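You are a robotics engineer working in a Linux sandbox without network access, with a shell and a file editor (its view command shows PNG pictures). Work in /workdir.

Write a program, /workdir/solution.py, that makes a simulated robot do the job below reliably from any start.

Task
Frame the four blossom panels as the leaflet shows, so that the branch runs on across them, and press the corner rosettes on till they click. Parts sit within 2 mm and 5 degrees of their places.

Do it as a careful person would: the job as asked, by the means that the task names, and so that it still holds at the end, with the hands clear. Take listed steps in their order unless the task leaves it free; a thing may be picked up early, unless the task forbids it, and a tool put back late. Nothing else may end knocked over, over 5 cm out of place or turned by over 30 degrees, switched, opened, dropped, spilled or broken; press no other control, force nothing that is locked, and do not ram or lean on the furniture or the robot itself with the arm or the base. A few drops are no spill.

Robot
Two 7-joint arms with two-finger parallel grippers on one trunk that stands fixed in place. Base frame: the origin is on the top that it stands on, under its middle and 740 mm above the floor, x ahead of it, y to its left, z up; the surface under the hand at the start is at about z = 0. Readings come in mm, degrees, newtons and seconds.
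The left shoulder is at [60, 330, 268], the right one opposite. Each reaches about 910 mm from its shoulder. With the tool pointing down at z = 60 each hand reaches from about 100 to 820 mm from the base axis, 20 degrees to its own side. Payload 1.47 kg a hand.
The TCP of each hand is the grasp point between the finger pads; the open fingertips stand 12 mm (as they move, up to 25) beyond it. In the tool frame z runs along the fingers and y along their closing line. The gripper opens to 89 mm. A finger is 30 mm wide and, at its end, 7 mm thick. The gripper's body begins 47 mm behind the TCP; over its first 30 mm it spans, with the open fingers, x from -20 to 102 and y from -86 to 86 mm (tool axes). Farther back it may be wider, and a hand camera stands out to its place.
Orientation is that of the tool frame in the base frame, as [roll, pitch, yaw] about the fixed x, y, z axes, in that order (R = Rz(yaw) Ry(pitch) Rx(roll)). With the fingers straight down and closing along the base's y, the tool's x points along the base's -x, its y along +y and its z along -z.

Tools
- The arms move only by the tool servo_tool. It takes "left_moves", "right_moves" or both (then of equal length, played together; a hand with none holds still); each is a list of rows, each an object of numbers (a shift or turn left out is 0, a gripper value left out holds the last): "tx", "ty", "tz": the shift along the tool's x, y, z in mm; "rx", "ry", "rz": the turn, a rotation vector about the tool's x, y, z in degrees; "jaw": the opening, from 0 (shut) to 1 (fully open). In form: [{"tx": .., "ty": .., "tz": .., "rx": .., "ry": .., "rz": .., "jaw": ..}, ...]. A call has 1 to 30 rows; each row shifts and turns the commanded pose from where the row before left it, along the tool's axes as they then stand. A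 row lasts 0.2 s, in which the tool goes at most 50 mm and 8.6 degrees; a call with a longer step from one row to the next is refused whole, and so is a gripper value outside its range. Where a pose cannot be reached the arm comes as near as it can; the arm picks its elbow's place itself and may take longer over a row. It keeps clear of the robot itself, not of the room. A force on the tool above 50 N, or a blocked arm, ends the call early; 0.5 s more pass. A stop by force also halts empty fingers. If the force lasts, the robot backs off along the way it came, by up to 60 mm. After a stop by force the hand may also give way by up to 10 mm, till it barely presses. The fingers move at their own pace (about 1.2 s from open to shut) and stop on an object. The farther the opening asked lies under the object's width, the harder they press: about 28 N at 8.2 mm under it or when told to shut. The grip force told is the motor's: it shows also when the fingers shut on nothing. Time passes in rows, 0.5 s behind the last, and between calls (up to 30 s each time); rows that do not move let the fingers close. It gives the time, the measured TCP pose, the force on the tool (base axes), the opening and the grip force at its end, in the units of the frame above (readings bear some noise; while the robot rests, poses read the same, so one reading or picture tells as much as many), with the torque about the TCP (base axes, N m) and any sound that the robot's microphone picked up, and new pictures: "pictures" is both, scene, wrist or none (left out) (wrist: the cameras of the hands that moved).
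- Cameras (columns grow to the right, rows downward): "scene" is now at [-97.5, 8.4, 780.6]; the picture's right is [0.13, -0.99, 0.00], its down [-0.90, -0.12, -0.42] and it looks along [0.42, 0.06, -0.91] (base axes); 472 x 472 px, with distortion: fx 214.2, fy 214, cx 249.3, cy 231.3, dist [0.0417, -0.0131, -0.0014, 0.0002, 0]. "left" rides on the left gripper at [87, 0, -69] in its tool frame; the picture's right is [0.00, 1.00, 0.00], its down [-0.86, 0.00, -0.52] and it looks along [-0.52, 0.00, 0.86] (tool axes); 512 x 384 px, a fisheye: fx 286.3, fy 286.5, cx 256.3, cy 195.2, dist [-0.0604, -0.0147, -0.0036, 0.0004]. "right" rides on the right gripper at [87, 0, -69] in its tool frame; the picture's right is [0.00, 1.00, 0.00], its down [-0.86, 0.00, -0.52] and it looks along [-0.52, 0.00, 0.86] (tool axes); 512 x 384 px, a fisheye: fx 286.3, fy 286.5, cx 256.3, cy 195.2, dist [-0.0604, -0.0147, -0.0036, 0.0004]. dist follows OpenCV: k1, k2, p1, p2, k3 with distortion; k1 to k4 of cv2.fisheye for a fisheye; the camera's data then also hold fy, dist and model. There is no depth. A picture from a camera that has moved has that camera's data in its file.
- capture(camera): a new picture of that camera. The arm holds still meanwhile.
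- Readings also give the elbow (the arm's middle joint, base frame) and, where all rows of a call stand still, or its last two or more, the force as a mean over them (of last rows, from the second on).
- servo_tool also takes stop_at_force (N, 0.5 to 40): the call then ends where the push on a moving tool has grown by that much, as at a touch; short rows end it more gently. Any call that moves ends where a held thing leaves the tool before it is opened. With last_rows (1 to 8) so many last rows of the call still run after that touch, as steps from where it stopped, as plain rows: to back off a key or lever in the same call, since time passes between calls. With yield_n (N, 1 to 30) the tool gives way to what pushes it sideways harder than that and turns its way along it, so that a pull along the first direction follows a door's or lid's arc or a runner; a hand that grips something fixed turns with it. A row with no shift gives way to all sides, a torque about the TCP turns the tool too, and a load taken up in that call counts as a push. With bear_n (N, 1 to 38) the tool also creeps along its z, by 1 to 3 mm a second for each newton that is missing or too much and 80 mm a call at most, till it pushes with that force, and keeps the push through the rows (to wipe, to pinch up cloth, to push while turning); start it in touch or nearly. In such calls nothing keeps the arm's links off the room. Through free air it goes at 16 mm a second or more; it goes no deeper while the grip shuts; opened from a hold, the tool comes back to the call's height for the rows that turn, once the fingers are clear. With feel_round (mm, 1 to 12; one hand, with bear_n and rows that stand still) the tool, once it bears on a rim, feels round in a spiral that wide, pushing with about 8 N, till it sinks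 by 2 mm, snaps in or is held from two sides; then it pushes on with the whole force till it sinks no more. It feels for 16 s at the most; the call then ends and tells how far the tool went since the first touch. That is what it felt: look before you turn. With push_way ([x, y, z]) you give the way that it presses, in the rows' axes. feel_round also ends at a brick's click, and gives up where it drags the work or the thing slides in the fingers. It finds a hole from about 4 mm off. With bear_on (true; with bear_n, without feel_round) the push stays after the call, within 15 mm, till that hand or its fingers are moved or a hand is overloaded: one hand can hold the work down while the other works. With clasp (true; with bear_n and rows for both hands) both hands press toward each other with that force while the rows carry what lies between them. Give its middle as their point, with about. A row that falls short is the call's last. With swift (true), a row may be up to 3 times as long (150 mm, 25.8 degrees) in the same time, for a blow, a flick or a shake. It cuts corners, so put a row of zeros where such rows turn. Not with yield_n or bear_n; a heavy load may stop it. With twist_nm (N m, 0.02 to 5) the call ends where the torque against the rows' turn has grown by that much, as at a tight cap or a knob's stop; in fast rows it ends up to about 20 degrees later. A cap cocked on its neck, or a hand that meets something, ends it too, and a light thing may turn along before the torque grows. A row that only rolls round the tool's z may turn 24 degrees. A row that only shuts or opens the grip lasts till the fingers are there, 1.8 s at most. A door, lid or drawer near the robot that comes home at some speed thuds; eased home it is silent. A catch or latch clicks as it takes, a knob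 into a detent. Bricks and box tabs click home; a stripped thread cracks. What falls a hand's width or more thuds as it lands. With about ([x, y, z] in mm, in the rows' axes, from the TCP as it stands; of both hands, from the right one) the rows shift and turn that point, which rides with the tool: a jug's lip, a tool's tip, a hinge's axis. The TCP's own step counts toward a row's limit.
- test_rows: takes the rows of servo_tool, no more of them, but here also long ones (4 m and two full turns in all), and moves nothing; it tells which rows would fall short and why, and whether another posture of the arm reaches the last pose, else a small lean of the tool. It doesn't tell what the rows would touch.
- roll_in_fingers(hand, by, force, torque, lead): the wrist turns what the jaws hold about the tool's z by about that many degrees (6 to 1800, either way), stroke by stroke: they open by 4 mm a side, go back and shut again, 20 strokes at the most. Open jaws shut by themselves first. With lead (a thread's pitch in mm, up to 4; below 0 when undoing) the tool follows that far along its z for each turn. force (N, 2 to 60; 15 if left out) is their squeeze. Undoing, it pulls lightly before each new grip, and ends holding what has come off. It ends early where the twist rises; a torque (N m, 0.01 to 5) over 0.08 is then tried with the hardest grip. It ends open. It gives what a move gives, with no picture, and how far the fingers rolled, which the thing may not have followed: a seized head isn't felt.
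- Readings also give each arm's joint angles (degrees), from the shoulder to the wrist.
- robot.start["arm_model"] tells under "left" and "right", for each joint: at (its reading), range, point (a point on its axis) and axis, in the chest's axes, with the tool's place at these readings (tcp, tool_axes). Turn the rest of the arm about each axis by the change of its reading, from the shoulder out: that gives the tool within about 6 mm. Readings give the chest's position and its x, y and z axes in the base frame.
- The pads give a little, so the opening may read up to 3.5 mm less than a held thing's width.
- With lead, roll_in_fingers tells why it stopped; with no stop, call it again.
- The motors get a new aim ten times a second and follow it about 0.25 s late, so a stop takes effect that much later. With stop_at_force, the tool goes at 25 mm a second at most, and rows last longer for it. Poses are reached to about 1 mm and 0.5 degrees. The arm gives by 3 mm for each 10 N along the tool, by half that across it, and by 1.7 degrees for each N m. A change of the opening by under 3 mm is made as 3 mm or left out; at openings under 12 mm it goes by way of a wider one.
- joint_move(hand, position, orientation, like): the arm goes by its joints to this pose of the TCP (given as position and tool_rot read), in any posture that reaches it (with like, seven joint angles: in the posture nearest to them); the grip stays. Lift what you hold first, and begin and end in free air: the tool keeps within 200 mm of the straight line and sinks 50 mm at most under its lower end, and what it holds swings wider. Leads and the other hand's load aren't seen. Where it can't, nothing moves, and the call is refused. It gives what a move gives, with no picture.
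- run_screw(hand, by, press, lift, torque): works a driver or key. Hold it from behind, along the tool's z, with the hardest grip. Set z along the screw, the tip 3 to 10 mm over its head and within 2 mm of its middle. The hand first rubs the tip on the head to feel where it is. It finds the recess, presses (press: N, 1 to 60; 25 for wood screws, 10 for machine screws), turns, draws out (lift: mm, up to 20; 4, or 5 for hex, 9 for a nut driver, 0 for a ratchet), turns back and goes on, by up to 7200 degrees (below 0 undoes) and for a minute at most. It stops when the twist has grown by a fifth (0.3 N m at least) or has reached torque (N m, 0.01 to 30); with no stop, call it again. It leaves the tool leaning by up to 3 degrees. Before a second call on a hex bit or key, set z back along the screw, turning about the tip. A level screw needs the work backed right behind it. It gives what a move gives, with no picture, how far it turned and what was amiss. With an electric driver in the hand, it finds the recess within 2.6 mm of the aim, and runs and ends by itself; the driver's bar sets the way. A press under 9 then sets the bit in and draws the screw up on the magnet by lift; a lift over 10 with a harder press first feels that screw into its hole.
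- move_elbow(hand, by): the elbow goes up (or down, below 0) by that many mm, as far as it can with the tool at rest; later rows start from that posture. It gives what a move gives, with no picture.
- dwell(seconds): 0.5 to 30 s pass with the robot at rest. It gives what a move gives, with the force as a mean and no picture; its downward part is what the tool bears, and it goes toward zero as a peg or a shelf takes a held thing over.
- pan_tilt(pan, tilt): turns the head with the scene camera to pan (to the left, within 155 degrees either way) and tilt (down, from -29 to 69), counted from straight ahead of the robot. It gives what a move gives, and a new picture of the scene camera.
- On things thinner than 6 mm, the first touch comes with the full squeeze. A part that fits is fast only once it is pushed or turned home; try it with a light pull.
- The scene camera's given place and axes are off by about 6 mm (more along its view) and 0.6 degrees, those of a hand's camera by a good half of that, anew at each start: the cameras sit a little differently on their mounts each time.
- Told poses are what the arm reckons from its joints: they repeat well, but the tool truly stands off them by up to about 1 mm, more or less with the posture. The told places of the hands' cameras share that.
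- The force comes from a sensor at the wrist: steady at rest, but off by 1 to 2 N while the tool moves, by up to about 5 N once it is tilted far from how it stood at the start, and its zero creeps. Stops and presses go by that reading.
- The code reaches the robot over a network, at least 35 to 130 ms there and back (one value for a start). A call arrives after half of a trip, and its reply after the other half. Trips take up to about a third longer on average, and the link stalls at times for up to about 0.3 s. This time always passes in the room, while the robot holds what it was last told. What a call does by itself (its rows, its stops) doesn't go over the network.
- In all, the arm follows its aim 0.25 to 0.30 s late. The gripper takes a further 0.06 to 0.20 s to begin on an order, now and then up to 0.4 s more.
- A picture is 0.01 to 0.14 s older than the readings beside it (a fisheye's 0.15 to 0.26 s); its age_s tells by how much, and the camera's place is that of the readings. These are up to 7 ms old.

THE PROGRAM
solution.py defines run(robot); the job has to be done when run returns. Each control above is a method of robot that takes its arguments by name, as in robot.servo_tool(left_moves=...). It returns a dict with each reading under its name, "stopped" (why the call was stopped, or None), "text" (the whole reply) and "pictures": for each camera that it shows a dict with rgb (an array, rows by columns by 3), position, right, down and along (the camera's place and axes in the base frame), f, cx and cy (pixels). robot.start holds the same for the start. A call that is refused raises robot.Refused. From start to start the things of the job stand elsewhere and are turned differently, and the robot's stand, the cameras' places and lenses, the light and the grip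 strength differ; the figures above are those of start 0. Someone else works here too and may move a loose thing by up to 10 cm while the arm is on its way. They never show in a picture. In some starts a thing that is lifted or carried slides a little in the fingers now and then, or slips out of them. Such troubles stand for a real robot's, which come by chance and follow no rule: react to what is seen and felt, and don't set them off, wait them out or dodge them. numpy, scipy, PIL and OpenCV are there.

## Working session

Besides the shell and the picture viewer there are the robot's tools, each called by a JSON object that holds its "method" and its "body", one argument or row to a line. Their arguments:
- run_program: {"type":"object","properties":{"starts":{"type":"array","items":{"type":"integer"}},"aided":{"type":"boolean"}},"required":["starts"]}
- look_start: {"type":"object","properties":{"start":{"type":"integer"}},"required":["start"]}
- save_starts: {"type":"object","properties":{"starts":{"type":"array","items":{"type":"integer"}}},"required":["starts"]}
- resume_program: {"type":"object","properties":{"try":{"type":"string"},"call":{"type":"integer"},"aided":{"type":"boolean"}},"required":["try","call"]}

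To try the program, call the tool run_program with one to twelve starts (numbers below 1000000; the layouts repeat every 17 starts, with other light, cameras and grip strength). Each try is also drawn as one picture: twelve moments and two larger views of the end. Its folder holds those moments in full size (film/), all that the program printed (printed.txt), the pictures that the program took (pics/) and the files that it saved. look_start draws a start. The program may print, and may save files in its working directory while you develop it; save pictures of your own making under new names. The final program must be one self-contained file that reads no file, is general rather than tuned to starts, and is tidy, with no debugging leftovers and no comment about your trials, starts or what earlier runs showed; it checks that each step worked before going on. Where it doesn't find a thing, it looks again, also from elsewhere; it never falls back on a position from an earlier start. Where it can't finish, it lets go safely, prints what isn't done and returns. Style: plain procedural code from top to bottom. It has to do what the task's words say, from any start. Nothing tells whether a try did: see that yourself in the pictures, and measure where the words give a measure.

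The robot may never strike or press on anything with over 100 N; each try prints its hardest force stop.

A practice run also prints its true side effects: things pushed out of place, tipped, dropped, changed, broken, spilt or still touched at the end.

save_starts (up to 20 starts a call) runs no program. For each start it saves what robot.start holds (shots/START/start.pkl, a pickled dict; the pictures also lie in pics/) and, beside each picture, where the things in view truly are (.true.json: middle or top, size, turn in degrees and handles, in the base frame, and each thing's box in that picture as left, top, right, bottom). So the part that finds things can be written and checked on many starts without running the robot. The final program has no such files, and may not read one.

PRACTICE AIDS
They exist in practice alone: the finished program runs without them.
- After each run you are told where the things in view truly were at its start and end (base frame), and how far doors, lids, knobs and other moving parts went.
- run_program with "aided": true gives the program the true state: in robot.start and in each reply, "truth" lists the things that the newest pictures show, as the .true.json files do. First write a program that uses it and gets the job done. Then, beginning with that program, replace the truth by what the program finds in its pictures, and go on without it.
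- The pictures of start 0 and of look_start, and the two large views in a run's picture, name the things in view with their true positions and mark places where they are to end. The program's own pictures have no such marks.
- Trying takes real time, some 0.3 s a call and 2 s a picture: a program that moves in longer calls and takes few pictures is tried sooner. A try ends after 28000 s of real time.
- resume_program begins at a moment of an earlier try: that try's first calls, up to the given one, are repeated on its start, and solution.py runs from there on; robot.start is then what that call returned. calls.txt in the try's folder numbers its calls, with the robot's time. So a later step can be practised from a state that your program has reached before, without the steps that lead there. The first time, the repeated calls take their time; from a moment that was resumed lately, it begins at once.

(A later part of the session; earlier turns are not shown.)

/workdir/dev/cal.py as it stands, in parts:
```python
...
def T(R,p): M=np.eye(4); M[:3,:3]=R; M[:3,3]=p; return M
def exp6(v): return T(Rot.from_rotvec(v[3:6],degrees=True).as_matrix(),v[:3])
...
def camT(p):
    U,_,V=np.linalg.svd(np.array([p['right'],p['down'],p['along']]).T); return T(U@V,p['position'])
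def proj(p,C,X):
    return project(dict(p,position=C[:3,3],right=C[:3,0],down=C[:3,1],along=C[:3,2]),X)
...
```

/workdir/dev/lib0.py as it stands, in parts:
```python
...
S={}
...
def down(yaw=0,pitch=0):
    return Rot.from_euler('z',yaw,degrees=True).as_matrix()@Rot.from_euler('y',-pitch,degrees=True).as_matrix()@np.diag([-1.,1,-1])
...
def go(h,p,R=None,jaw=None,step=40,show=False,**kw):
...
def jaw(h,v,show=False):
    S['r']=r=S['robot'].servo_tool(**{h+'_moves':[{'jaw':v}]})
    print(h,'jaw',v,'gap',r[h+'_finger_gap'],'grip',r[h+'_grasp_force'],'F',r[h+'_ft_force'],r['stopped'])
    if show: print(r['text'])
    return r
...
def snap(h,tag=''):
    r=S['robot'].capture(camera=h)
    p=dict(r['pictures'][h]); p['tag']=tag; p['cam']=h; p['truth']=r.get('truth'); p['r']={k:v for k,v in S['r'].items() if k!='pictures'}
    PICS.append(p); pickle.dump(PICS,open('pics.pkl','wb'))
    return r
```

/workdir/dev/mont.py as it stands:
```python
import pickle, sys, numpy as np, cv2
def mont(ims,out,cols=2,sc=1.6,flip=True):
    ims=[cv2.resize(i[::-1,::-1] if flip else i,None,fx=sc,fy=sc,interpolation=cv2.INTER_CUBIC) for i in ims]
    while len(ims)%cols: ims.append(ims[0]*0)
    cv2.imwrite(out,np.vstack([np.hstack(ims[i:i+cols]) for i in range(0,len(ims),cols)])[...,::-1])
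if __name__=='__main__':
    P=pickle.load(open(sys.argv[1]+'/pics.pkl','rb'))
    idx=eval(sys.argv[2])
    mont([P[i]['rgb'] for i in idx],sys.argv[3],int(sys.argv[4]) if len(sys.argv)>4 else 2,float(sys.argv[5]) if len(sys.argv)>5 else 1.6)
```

View /workdir/dev/a.png

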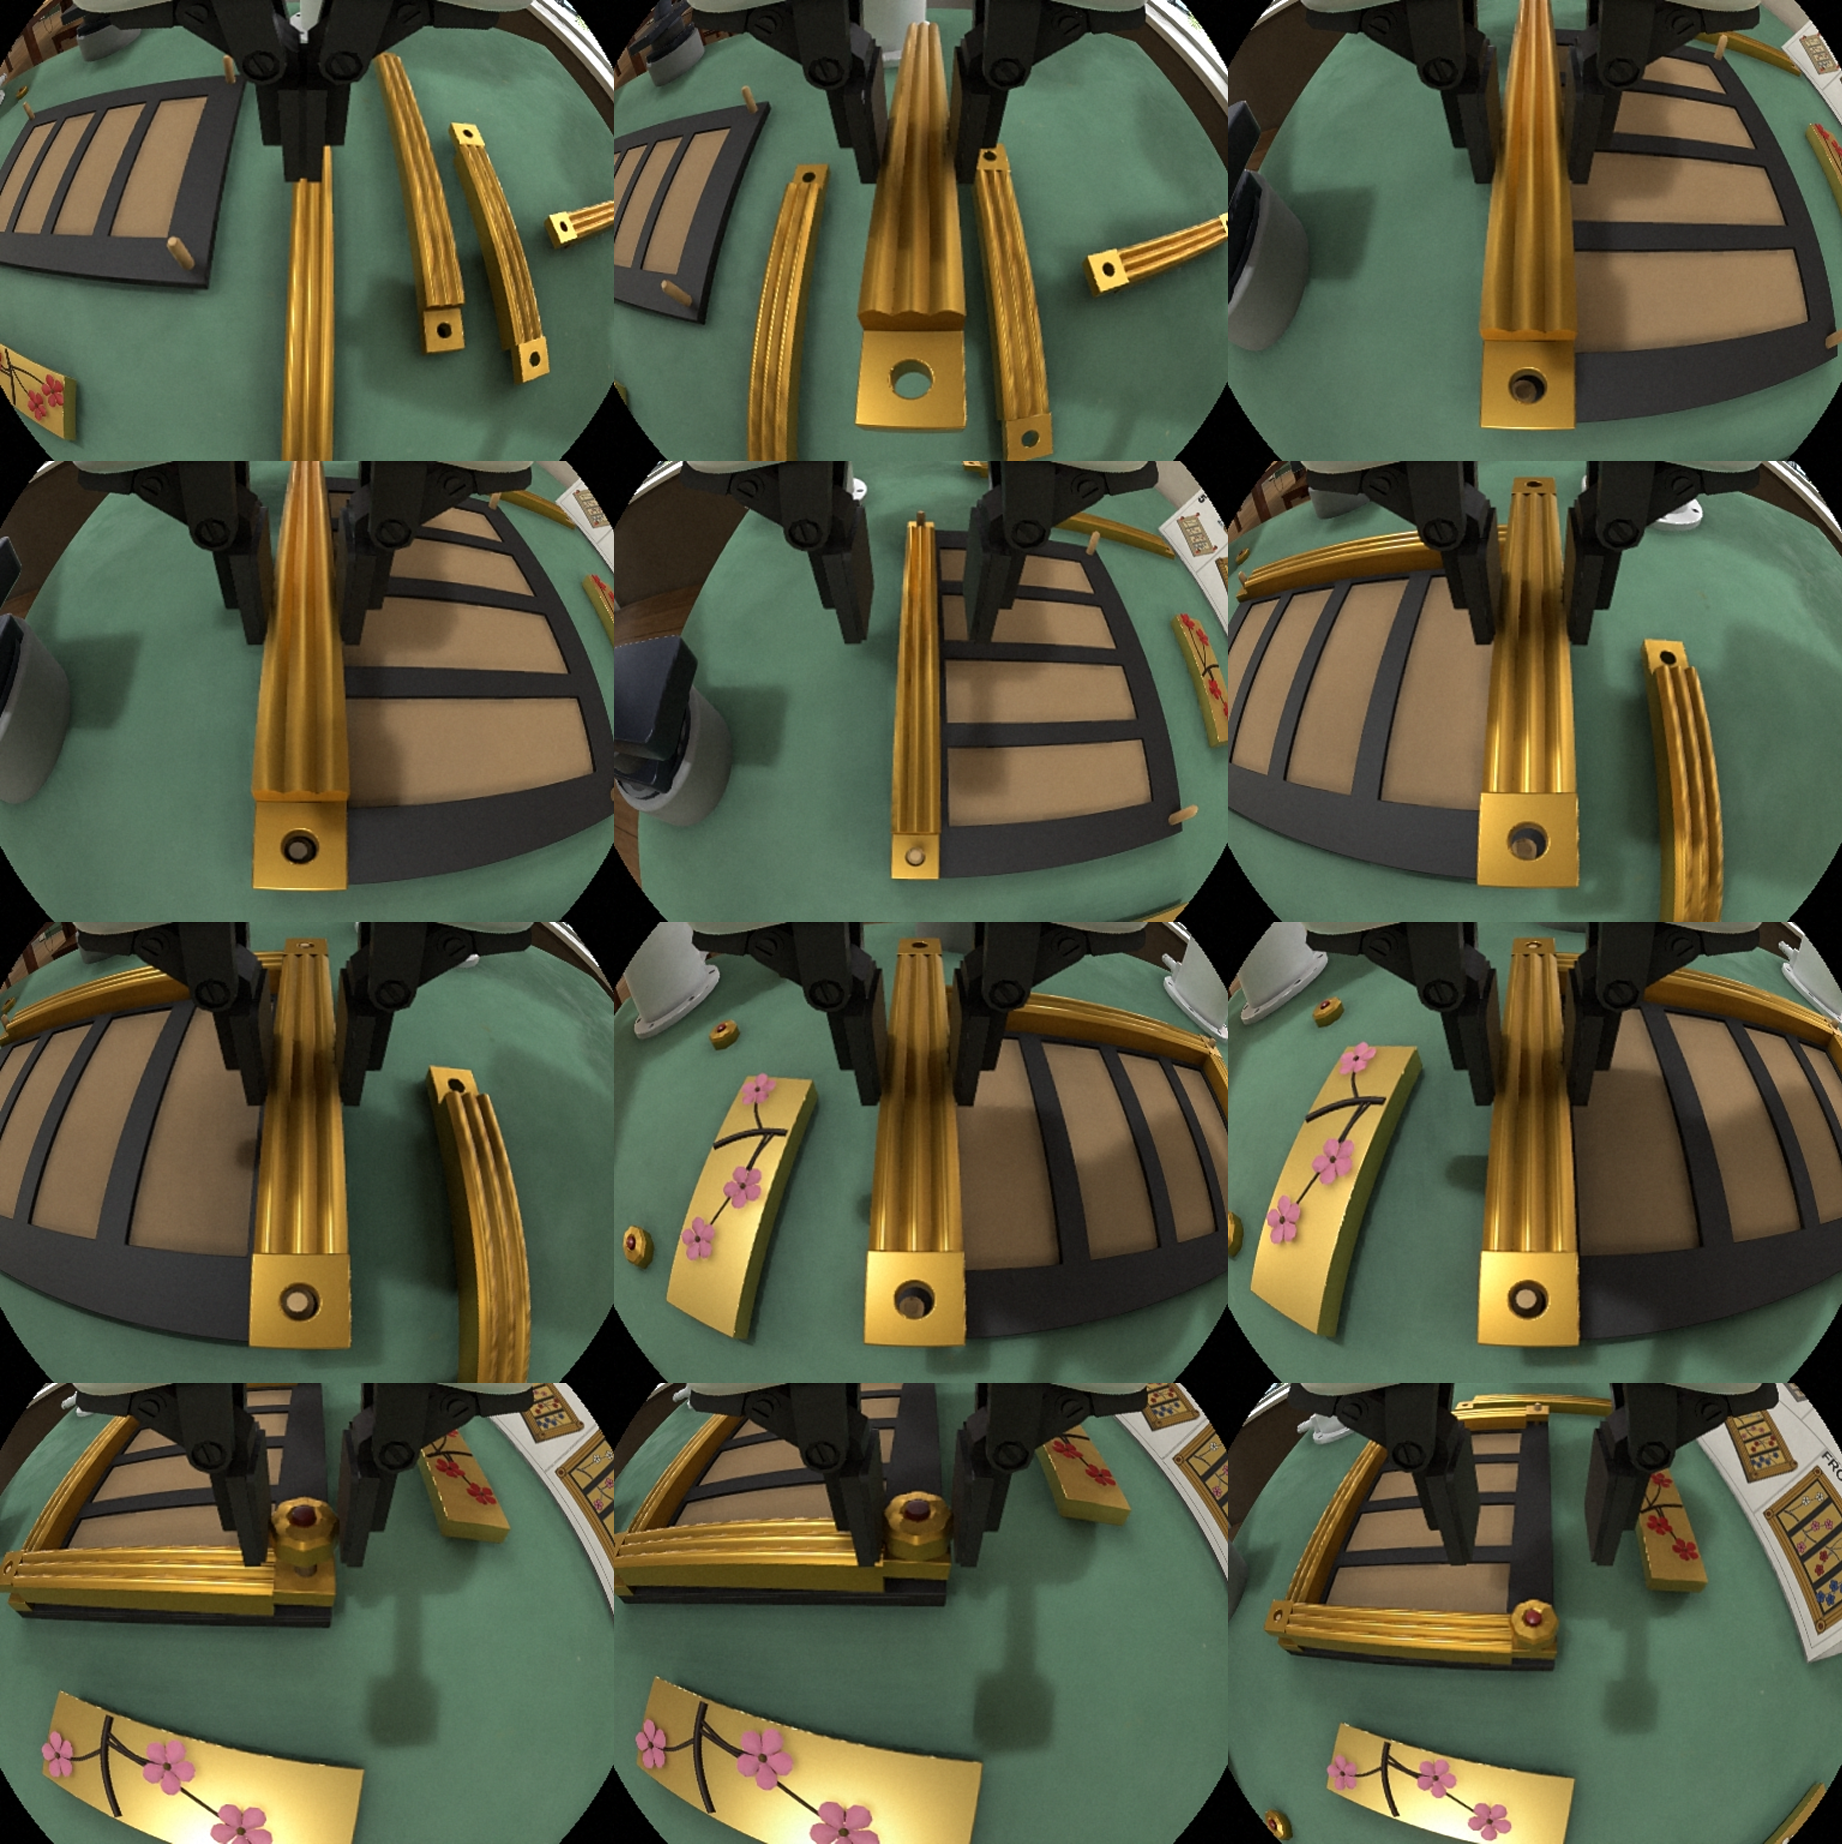

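```bash
cd /workdir; cut -c1-120 runs/009_start0/calls.txt | sed -n 62,80p
cp dev/lib0.py solution.py; cat >> solution.py <<'E'
def sv(h,rs,tag='',**kw):
    r=S['r']=S['robot'].servo_tool(**{h+'_moves':[{k:float(v) for k,v in x.items()} for x in rs]},**kw)
    print(tag,r[h+'_position'],'F',r[h+'_ft_force'],'gap',r[h+'_finger_gap'],(r['stopped'] or '')[:18],[l for l in r['text'].split('\n') if 'sound' in l or 'click' in l or 'hear' in l],[k for k in r if not k.startswith(('left','right','chest','head','clock','stopped','text','pictures','truth'))])
    return r
def W(x,y,z):
    a=np.radians(-92.35); return np.array([265.5+x*np.cos(a)-y*np.sin(a),78.2+x*np.sin(a)+y*np.cos(a),z])
def run(robot):
    S['robot']=robot; S['r']=robot.start
    h='left'
    go(h,[331,-226,120]); snap(h)
    go(h,W(134,-88,120),down(87.65))
    go(h,W(134,-88,74),down(87.65)); snap(h)
    sv(h,[{'tz':2}]*10,'touch',stop_at_force=4); snap(h)
    for i in range(12):
        r=sv(h,[{'tz':1.5}],'push')
        if r[h+'_ft_force'][2]>30 or r[h+'_position'][2]<58: break
    snap(h); sv(h,[{'tz':-5}],'relax'); sv(h,[{'jaw':.45}],'open'); go(h,W(134,-88,90)); snap(h)
    jaw(h,0)
    sv(h,[{'tz':2}]*12,'touch',stop_at_force=4); snap(h)
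    for i in range(16):
        r=sv(h,[{'tz':1.5}],'push')
        if r[h+'_ft_force'][2]>35: break
    print(r['text'][-200:])
    sv(h,[{'tz':-30}]);snap(h)
E
```

```text
62 87.3 s servo_tool
63 87.5 s capture
64 90.8 s servo_tool
65 90.9 s capture
66 92.2 s servo_tool
67 93.3 s servo_tool
68 93.4 s capture
69 95.7 s servo_tool
70 98.0 s servo_tool
71 99.3 s servo_tool
72 100.3 s servo_tool
73 102.4 s servo_tool
74 103.9 s servo_tool
75 105.2 s servo_tool
76 105.3 s capture
77 107.0 s servo_tool
78 108.1 s servo_tool
79 108.3 s capture
80 110.3 s servo_tool
```

{"method": "resume_program", "body": {
  "try": "009_start0",
  "call": 75,
  "aided": true
}}

```text
start 0: the program ran to its end; ended at 141 s after 41 calls; force stops 0; side effects: none; picture: runs/010_start0/film.png
truly, at the start (base frame, mm): frame back board middle [266.0, 78.0, 20.0], turned -93.0 degrees; white blossom panel middle [507.0, -244.0, 9.0], turned -65.0 degrees; pink blossom panel middle [294.0, -148.0, 9.0], turned -101.0 degrees; red blossom panel middle [458.0, 55.0, 9.0], turned -4.0 degrees; blue blossom panel middle [487.0, -407.0, 9.0], turned 150.0 degrees; long gilt moulding middle [302.0, 278.0, 10.0], turned -3.0 degrees; short gilt moulding middle [351.0, 408.0, 10.0], turned 180.0 degrees; long gilt moulding middle [274.0, 360.0, 10.0], turned -3.0 degrees; short gilt moulding middle [339.0, 559.0, 10.0], turned 98.0 degrees; corner rosette middle [270.0, -314.0, 8.0], turned 31.0 degrees; corner rosette middle [63.0, -172.0, 8.0], turned -54.0 degrees; corner rosette middle [159.0, -206.0, 8.0], turned -160.0 degrees; corner rosette middle [331.0, -226.0, 8.0], turned 110.0 degrees; leaflet middle [665.0, 125.0, 133.0], turned -89.0 degrees
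truly, at the end (base frame, mm): frame back board middle [265.0, 77.0, 20.0], turned -92.0 degrees; white blossom panel middle [507.0, -244.0, 9.0], turned -65.0 degrees; pink blossom panel middle [294.0, -148.0, 9.0], turned -101.0 degrees; red blossom panel middle [458.0, 55.0, 9.0], turned -4.0 degrees; blue blossom panel middle [487.0, -407.0, 9.0], turned 150.0 degrees; long gilt moulding middle [401.0, 276.0, 10.0], turned -4.0 degrees; short gilt moulding middle [271.0, 211.0, 22.0], turned 178.0 degrees; long gilt moulding middle [178.0, 81.0, 22.0], turned -93.0 degrees; short gilt moulding middle [260.0, -57.0, 22.0], turned 177.0 degrees; corner rosette middle [270.0, -314.0, 8.0], turned 31.0 degrees; corner rosette middle [63.0, -172.0, 8.0], turned -54.0 degrees; corner rosette middle [159.0, -206.0, 8.0], turned -160.0 degrees; corner rosette middle [172.0, -53.0, 40.0], turned 138.0 degrees
9] F [-0.1, 0.1, -0.4] gap 26.1 stop None t 106.0
left -> [172.1 -52.1 120. ] got [172.2, -51.9, 120.4] [180.0, 0.1, -92.3] F [-0.2, -0.6, -0.8] gap 26.1 stop None t 108.2
left -> [172.1 -52.1  74. ] got [171.7, -52.0, 73.7] [179.9, 0.0, -92.3] F [0.2, 0.0, -0.1] gap 26.1 stop None t 109.3
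touch [171.7, -53.4, 67.9] F [-0.2, -0.8, 0.1] gap 26.1 stopped in row 6 ( [] []
push [171.3, -52.6, 67.9] F [-0.4, -0.9, 1.5] gap 26.1  [] []
push [171.3, -53.0, 67.6] F [-0.8, 0.6, 4.8] gap 26.1  [] []
push [171.3, -53.4, 66.9] F [-1.4, 1.5, 10.0] gap 26.1  [] []
push [171.4, -53.5, 65.9] F [-1.6, 2.4, 11.4] gap 26.1  [] []
push [171.4, -53.7, 65.5] F [-1.8, 3.1, 12.9] gap 26.1  [] []
push [171.4, -53.8, 65.4] F [-2.8, 4.8, 16.6] gap 26.1  [] []
push [171.4, -54.1, 65.4] F [-3.5, 7.2, 21.8] gap 26.1  [] []
push [171.4, -54.1, 65.3] F [-3.6, 6.7, 24.0] gap 26.1  [] []
push [171.4, -54.2, 65.3] F [-5.8, 7.5, 27.2] gap 26.1  [] []
push [171.4, -54.4, 65.1] F [-4.8, 9.6, 32.0] gap 26.1  [] []
relax [171.5, -54.2, 65.3] F [-2.9, 4.4, 18.8] gap 26.1  [] []
open [171.5, -54.0, 66.2] F [-0.1, 0.1, -0.2] gap 39.9  [] []
left -> [172.1 -52.1  90. ] got [172.6, -50.1, 82.2] [-180.0, -0.1, -92.2] F [0.1, 0.0, 0.0] gap 39.9 stop None t 124.4
left jaw 0 gap 0.0 grip 22.2 F [-0.1, 0.1, -0.4] None
touch [172.4, -50.8, 79.1] F [0.0, 0.0, 0.6] gap 0.0 stopped in row 4 ( [] []
push [172.4, -50.8, 78.9] F [0.0, -0.6, 2.5] gap 0.0  [] []
push [172.5, -51.3, 78.3] F [-0.8, 0.2, 6.4] gap 0.0  [] []
push [172.5, -51.7, 78.0] F [-1.7, 1.7, 9.4] gap 0.0  [] []
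push [172.3, -52.2, 77.8] F [-1.9, 3.0, 12.3] gap 0.0  [] []
push [172.3, -52.5, 77.6] F [-2.2, 3.0, 15.1] gap 0.0  [] []
push [172.5, -52.8, 77.0] F [-2.5, 4.3, 17.9] gap 0.0  [] []
push [172.5, -53.3, 76.7] F [-3.1, 7.0, 23.9] gap 0.0  [] []
push [172.4, -52.7, 75.9] F [-3.2, 8.3, 25.5] gap 0.0  [] []
push [172.0, -52.7, 71.2] F [-2.8, 3.9, 16.3] gap 0.0  ['heard: snap'] ['heard']
push [172.1, -52.8, 71.2] F [-4.3, 5.0, 19.9] gap 0.0  [] []
push [172.3, -53.1, 71.1] F [-5.2, 8.2, 25.8] gap 0.0  [] []
push [172.3, -53.2, 71.1] F [-3.6, 7.7, 27.7] gap 0.0  [] []
push [172.3, -53.2, 71.0] F [-4.3, 10.8, 34.0] gap 0.0  [] []
push [172.4, -53.4, 71.0] F [-4.4, 11.9, 37.0] gap 0.0  [] []
t joints allow a turn about the tool's z of: [200.0, -190.0]
chest position: [0.0, 0.0, 268.0]
chest axes: [[1.0, 0.0, 0.0002], [0.0, 1.0, -0.0001], [-0.0002, 0.0001, 1.0]]
head pan, tilt: [7.6, 65.1]
 [172.6, -50.5, 88.1] F [-0.1, -0.2, -0.5] gap 0.0  [] []
```

```bash
cd /workdir; python3 dev/mont.py runs/010_start0 "[1,2,3,4,5,6]" dev/a.png 2 1.8
```

```text
(no output)
```

View /workdir/dev/a.png

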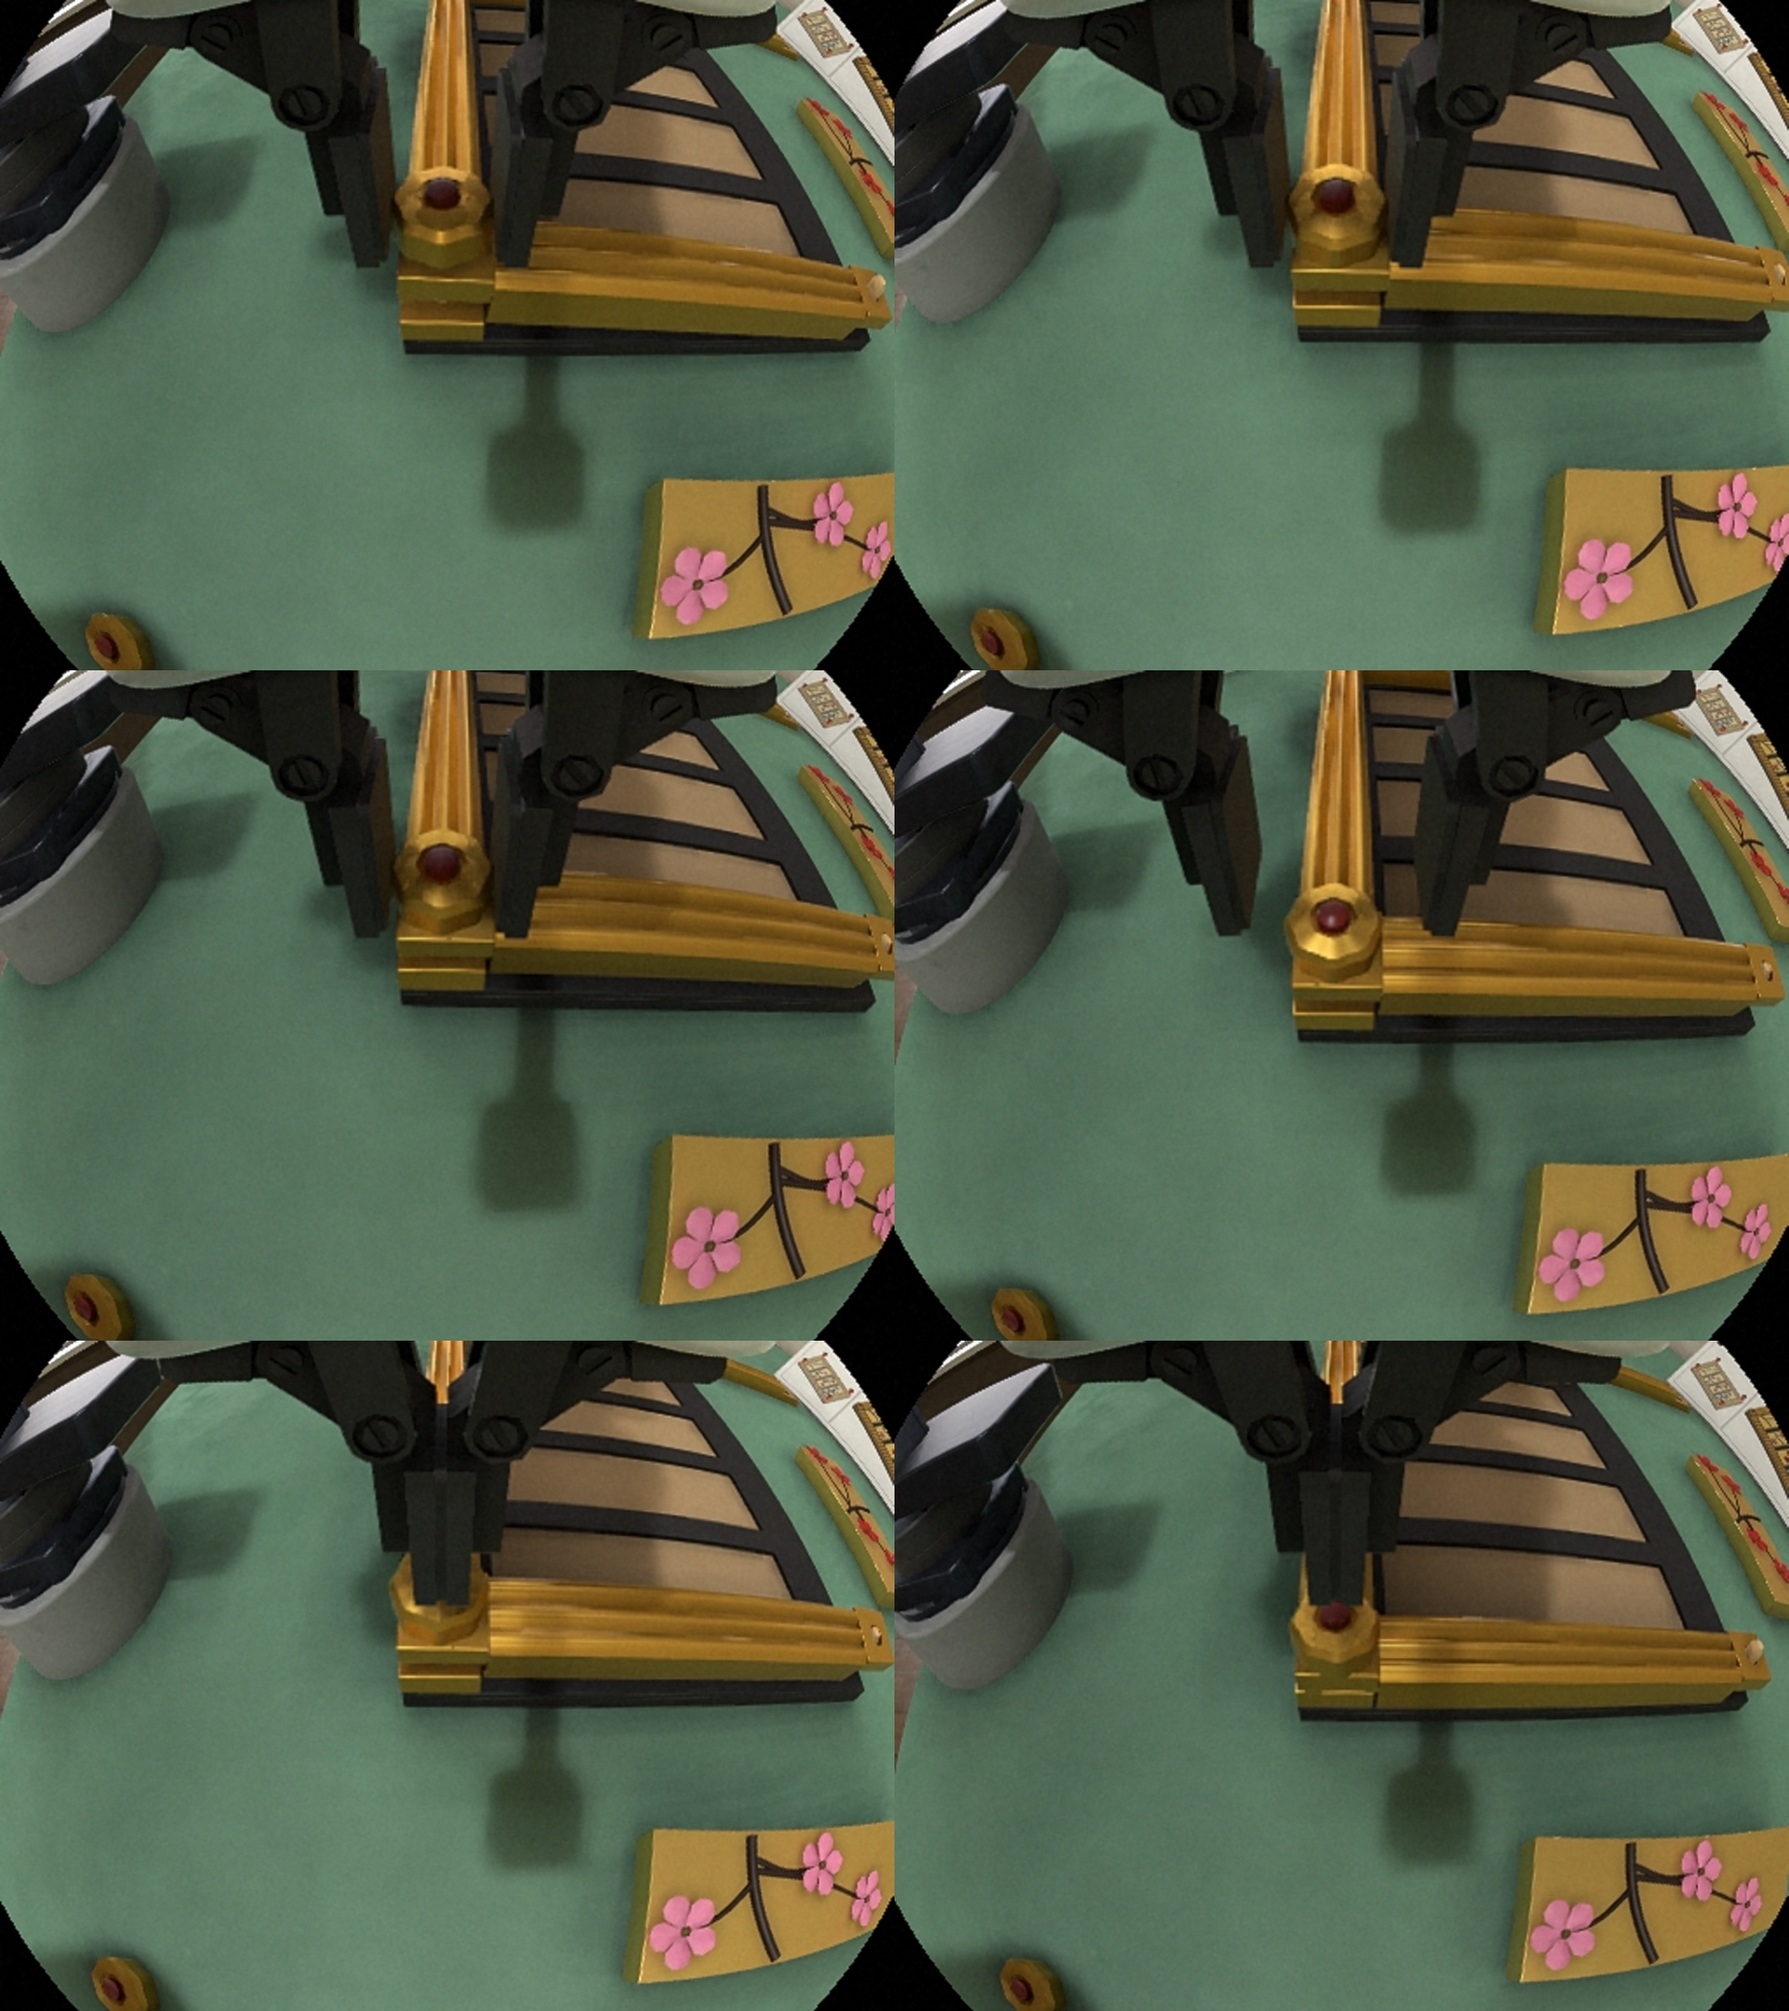

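```bash
cd /workdir; cat > dev/t.py <<'E'
import sys; sys.path.insert(0,'dev')
from cal import *
P=pickle.load(open('runs/010_start0/pics.pkl','rb'))
def TT(p):
    h=p['cam']; return T(Rot.from_euler('xyz',p['r'][h+'_tool_rot'],degrees=True).as_matrix(),p['r'][h+'_position'])
def C(p):
    c=camT(p); c[:3,3]=(TT(p)@[87,0,-69,1])[:3]; return c@exp6(np.array([-1.74,0.16,2.6,0.16,0.42,-1.03]))
B=exp6(np.array([265.5,78.2,0,0,0,-92.35]))
ims=[]
for i in (1,3,4,6):
    p=P[i]; res=.125
    Y,Z=np.meshgrid(np.arange(-110,110,res),np.arange(50,-5,-res))
    X=np.stack([np.full_like(Y,146),Y,Z],-1)
    uv=proj(p,np.linalg.inv(B)@C(p),X).astype(np.float32)
    im=cv2.remap(p['rgb'],uv[...,0],uv[...,1],cv2.INTER_CUBIC)
    im=np.clip(im*1.8,0,255).astype(np.uint8)
    for z in (12,22,32): im[int((50-z)/res),::10]=255
    for y in (-100,-76,76,100): im[::10,int((y+110)/res)]=255
    ims.append(im)
cv2.imwrite('dev/a.png',np.vstack(ims)[...,::-1])
E
python3 dev/t.py
```

```text
(no output)
```

View /workdir/dev/a.png

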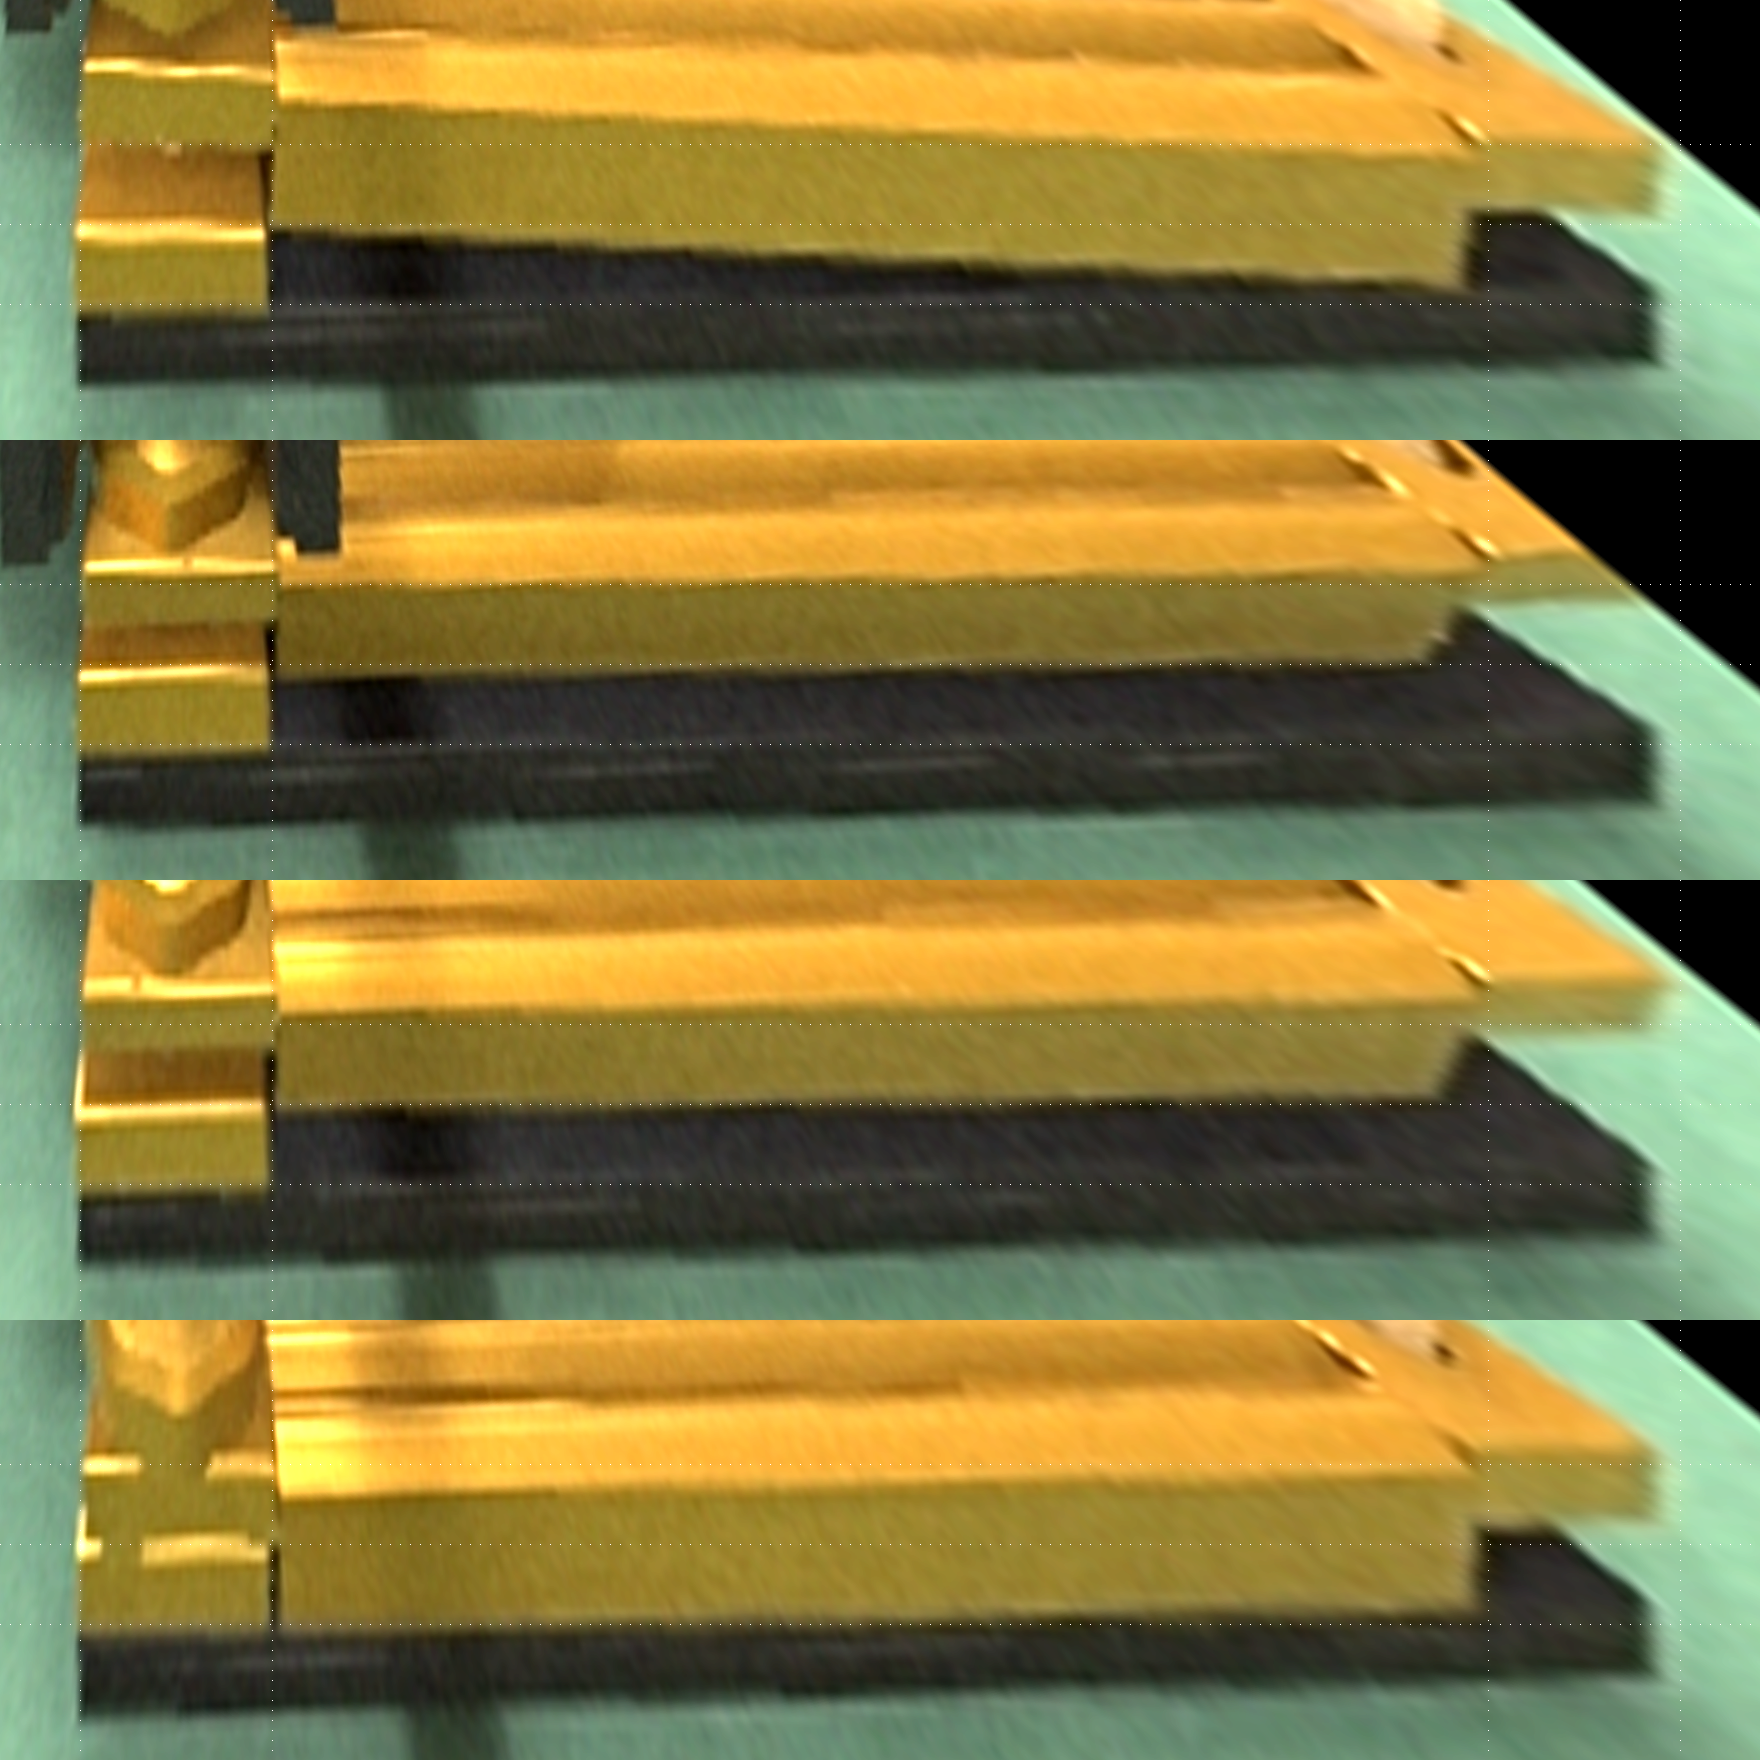

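```bash
cd /workdir
cut -c1-150 runs/007_start1/printed.txt | tail -44; python3 - <<'E'
import pickle,numpy as np,cv2
ims=[]
for s in range(17):
    st=pickle.load(open(f'shots/{s}/start.pkl','rb')); ims.append(st['pictures']['scene']['rgb'])
    print(s,st['left_position'],st['right_position'],st['left_joint angles'][6],st['right_joint angles'][6],st['head pan, tilt'],st['left_tool_rot'])
print(st['arm_model']['left']); print(st['arm_model']['right'])
ims=[cv2.resize(i,(400,400),interpolation=cv2.INTER_AREA) for i in ims]+[np.zeros((400,400,3),np.uint8)]*3
cv2.imwrite('dev/a.png',np.vstack([np.hstack(ims[i:i+5]) for i in range(0,20,5)])[...,::-1])
E
```

```text
left -> [400. 300. 100.] got [400.4, 300.1, 99.7] [-179.7, -0.2, -89.9] F [-0.2, -0.3, 0.1] gap 88.8 stop None t 6.7
   J [24.5, -12.8, -20.2, 153.4, -6.7, 38.5, -79.9] [52.0, 353.0, 565.0]
rel  [400.5, 300.0, 99.8] [-179.7, -0.2, -89.9] [24.5, -12.8, -20.2, 153.4, -6.7, 38.5, -79.9]
rel  [400.5, 300.0, 99.8] [-179.7, -0.2, -89.9] [24.5, -12.8, -20.2, 153.4, -6.7, 38.5, -79.9]
rel  [400.6, 300.0, 99.8] [-179.7, -0.2, -89.9] [24.5, -12.8, -20.2, 153.4, -6.7, 38.5, -79.9]
rel  [399.5, 299.7, 99.8] [-179.7, -0.2, -89.9] [24.5, -13.0, -20.2, 153.6, -6.8, 38.5, -79.8]
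rel  [399.5, 299.7, 99.8] [-179.7, -0.2, -89.9] [24.5, -13.0, -20.2, 153.6, -6.8, 38.5, -79.8]
rel  [399.5, 299.7, 99.8] [-179.7, -0.2, -89.9] [24.5, -13.0, -20.2, 153.6, -6.8, 38.5, -79.8]
rel  [399.5, 299.7, 99.8] [-179.7, -0.2, -89.9] [24.5, -13.0, -20.2, 153.6, -6.8, 38.5, -79.8]
rel  [399.5, 299.7, 99.8] [-179.7, -0.2, -89.9] [24.5, -13.0, -20.2, 153.6, -6.8, 38.5, -79.8]
rel  [398.5, 299.6, 99.8] [-179.7, -0.2, -89.9] [24.4, -13.2, -20.1, 153.8, -6.9, 38.5, -79.7]
rel  [398.5, 299.7, 99.8] [-179.7, -0.2, -89.9] [24.5, -13.2, -20.1, 153.7, -6.9, 38.5, -79.7]
rel  [398.5, 299.7, 99.8] [-179.7, -0.2, -89.9] [24.5, -13.2, -20.1, 153.7, -6.9, 38.5, -79.7]
rel  [398.5, 299.7, 99.8] [-179.7, -0.2, -89.9] [24.5, -13.2, -20.1, 153.7, -6.9, 38.5, -79.7]
rel  [398.5, 299.7, 99.8] [-179.7, -0.2, -89.9] [24.5, -13.2, -20.1, 153.7, -6.9, 38.5, -79.7]
rel  [398.5, 299.7, 99.8] [-179.7, -0.2, -89.9] [24.5, -13.2, -20.1, 153.7, -6.9, 38.5, -79.7]
rel  [398.5, 299.7, 99.8] [-179.7, -0.2, -89.9] [24.5, -13.2, -20.1, 153.7, -6.9, 38.5, -79.7]
rel  [398.5, 299.7, 99.8] [-179.7, -0.2, -89.9] [24.5, -13.2, -20.1, 153.7, -6.9, 38.5, -79.7]
rel  [398.5, 299.7, 99.8] [-179.7, -0.2, -89.9] [24.5, -13.2, -20.1, 153.7, -6.9, 38.5, -79.7]
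rel  [397.7, 298.1, 99.8] [-179.7, -0.2, -89.9] [24.5, -13.3, -20.0, 153.9, -6.9, 38.5, -79.5]
rel  [397.8, 298.2, 99.9] [-179.7, -0.2, -89.9] [24.5, -13.3, -20.0, 153.9, -6.9, 38.5, -79.5]
rel  [397.8, 298.2, 99.8] [-179.7, -0.2, -89.9] [24.5, -13.3, -20.0, 153.9, -6.9, 38.5, -79.5]
rel  [397.8, 298.2, 99.8] [-179.7, -0.2, -89.9] [24.5, -13.3, -20.0, 153.9, -6.9, 38.5, -79.5]
rel  [397.8, 298.2, 99.8] [-179.7, -0.2, -90.4] [24.6, -13.3, -20.1, 153.9, -6.9, 38.5, -80.0]
rel  [397.8, 298.2, 99.8] [-179.7, -0.2, -90.4] [24.6, -13.3, -20.0, 153.9, -6.9, 38.5, -80.0]
rel  [397.8, 298.2, 99.8] [-179.7, -0.2, -90.4] [24.6, -13.3, -20.0, 153.9, -6.9, 38.5, -80.0]
rel  [397.8, 298.2, 99.8] [-179.7, -0.2, -90.9] [24.6, -13.3, -20.1, 153.9, -6.9, 38.5, -80.5]
rel  [397.8, 298.2, 99.8] [-179.7, -0.2, -90.9] [24.6, -13.3, -20.1, 153.9, -6.9, 38.5, -80.5]
rel  [397.8, 298.2, 99.8] [-179.7, -0.2, -90.9] [24.6, -13.3, -20.1, 153.9, -6.9, 38.5, -80.5]
rel  [397.8, 298.2, 99.8] [-179.7, -0.2, -90.9] [24.6, -13.3, -20.1, 153.9, -6.9, 38.5, -80.5]
rel back [397.9, 298.2, 99.6] [-179.7, -0.2, -91.2] [24.7, -13.2, -20.1, 153.8, -6.9, 38.5, -80.8]
rel back [397.9, 297.8, 99.6] [-179.7, -0.2, -91.0] [24.6, -13.2, -20.0, 153.8, -6.9, 38.5, -80.5]
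rel back [398.5, 297.7, 99.6] [-179.7, -0.2, -91.1] [24.7, -13.0, -20.0, 153.7, -6.8, 38.5, -80.7]
rel back [398.3, 297.5, 99.4] [-179.8, -0.2, -91.3] [24.7, -13.0, -20.0, 153.7, -6.8, 38.5, -80.8]
rel dither [398.7, 298.6, 99.1] [-179.8, -0.2, -91.1] [24.6, -12.9, -20.1, 153.6, -6.7, 38.5, -80.8]
rel dither [399.0, 297.8, 99.8] [-179.9, -0.2, -91.3] [24.6, -12.9, -20.0, 153.4, -6.6, 38.7, -81.0]
rel  [398.4, 297.6, 97.3] [-179.9, -0.2, -91.3] [24.7, -12.6, -20.0, 153.7, -6.6, 38.2, -80.9]
rel  [398.8, 297.3, 95.1] [-179.9, -0.2, -91.3] [24.7, -12.2, -20.1, 153.8, -6.4, 37.8, -81.1]
rel  [399.0, 297.5, 93.2] [-179.9, -0.2, -91.3] [24.8, -11.8, -20.1, 153.8, -6.3, 37.3, -81.2]
rel  [398.8, 297.4, 90.9] [-179.9, -0.2, -91.3] [24.8, -11.4, -20.2, 153.9, -6.2, 36.8, -81.3]
rel  [398.9, 297.6, 89.7] [-179.9, -0.2, -91.3] [24.8, -11.2, -20.2, 154.0, -6.1, 36.6, -81.3]
rel  [399.2, 297.5, 87.4] [-179.9, -0.2, -91.3] [24.9, -10.8, -20.3, 154.1, -5.9, 36.0, -81.5]
rel  [398.5, 297.5, 85.0] [-179.9, -0.2, -91.3] [24.9, -10.4, -20.3, 154.3, -5.8, 35.5, -81.6]
rel  [398.5, 297.6, 84.0] [-179.9, -0.2, -91.3] [25.0, -10.2, -20.3, 154.3, -5.7, 35.3, -81.6]
0 [434.6, 159.8, 257.2] [357.2, -161.1, 325.8] -152.8 -138.8 [7.6, 65.1] [-180.0, 0.0, 180.0]
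1 [541.9, 356.0, 239.5] [379.7, -94.9, 325.9] -150.2 -140.7 [14.1, 63.7] [179.9, 0.0, 180.0]
2 [422.5, 187.7, 306.8] [353.7, -167.5, 327.7] -154.3 -138.1 [2.8, 61.2] [180.0, -0.1, 179.9]
3 [458.9, 59.4, 276.0] [429.6, -243.3, 281.9] -145.8 -133.1 [0.2, 62.6] [-180.0, 0.0, 180.0]
4 [460.6, -45.4, 241.8] [94.2, -729.1, 278.6] -135.9 95.2 [-17.9, 54.4] [180.0, 0.1, -180.0]
5 [417.3, 200.0, 290.6] [383.4, -78.0, 292.4] -136.3 -141.3 [6.4, 58.1] [180.0, 0.0, 180.0]
6 [403.8, 467.2, 333.2] [389.9, 34.7, 277.6] 154.7 -132.0 [16.5, 63.0] [-180.0, 0.0, -180.0]
7 [388.5, -49.6, 277.4] [68.2, -730.2, 347.1] -130.6 91.4 [-6.9, 61.1] [-179.9, 0.0, -180.0]
8 [462.8, -6.9, 308.1] [373.7, -369.8, 313.2] -138.9 155.2 [5.5, 64.3] [180.0, 0.0, -180.0]
9 [81.1, 730.1, 283.2] [457.4, 70.1, 250.1] 93.3 -134.0 [19.7, 64.3] [179.9, 0.0, 180.0]
10 [392.0, 245.4, 281.1] [388.3, -50.8, 284.8] -160.1 -140.3 [1.5, 59.6] [179.8, 0.0, 179.8]
11 [463.3, -15.2, 330.5] [357.5, -408.3, 317.1] -137.3 147.5 [0.4, 64.7] [-179.9, 0.1, 180.0]
12 [372.1, 121.5, 320.1] [429.4, -173.2, 300.1] -140.4 -139.9 [6.9, 61.5] [180.0, 0.0, 180.0]
13 [462.5, 14.5, 313.7] [417.9, -332.1, 262.9] -141.3 155.8 [3.8, 63.7] [-180.0, 0.0, 180.0]
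14 [415.3, 310.1, 292.5] [450.9, -103.2, 250.9] -163.7 -150.2 [8.3, 62.8] [-180.0, 0.0, -179.9]
15 [380.8, 91.4, 341.2] [376.7, -268.4, 293.9] -142.2 -138.7 [-3.7, 62.2] [-180.0, 0.0, 180.0]
16 [490.0, 20.2, 286.9] [377.0, -267.8, 343.2] -141.4 -139.1 [0.2, 59.9] [180.0, 0.1, -180.0]
{'at': [17.25, 10.66, 20.62, 94.92, -3.96, 75.07, -141.39], 'range': [[-175.0, 175.0], [-116.0, 118.0], [-175.0, 175.0], [-3.0, 181.0], [-175.0, 175.0], [-95.0, 178.0], [-175.0, 175.0]], 'point': [[60.0, 330.0, 0.0], [60.0, 330.0, 0.0], [111.8, 313.9, 288.0], [152.4, 281.9, 278.9], [430.1, 67.4, 265.7], [430.1, 67.4, 265.7], [489.7, 20.1, 168.7]], 'axis': [[0.0, 0.0, -1.0], [0.2965, 0.955, 0.0], [-0.1767, 0.0549, -0.9827], [0.6081, 0.7912, -0.0652], [-0.756, 0.6022, 0.2568], [0.6234, 0.7819, 0.0016], [-0.0017, -0.0006, 1.0]], 'slides': [False, False, False, False, False, False, False], 'tcp': [490.0, 20.2, 18.9], 'tool_axes': [[-1.0, -0.0008, -0.0017], [-0.0008, 1.0, 0.0006], [0.0017, 0.0006, -1.0]]}
{'at': [73.2, -45.35, -40.16, 124.24, -27.43, 93.02, -139.1], 'range': [[-175.0, 175.0], [-116.0, 118.0], [-175.0, 175.0], [-3.0, 181.0], [-175.0, 175.0], [-95.0, 178.0], [-175.0, 175.0]], 'point': [[60.0, -330.0, 0.0], [60.0, -330.0, 0.0], [-0.2, -529.5, 206.0], [40.3, -512.3, 234.5], [319.2, -317.6, 321.7], [319.2, -317.6, 321.7], [376.8, -267.9, 224.8]], 'axis': [[0.0, 0.0, 1.0], [-0.9573, 0.289, 0.0], [-0.2056, -0.681, 0.7028], [-0.6006, 0.6548, 0.4588], [0.7545, 0.6541, 0.0541], [-0.655, 0.7556, -0.0013], [0.0018, -0.0001, -1.0]], 'slides': [False, False, False, False, False, False, False], 'tcp': [377.1, -267.9, 75.1], 'tool_axes': [[-1.0, -0.0004, -0.0018], [-0.0004, 1.0, -0.0001], [0.0018, -0.0001, -1.0]]}
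```

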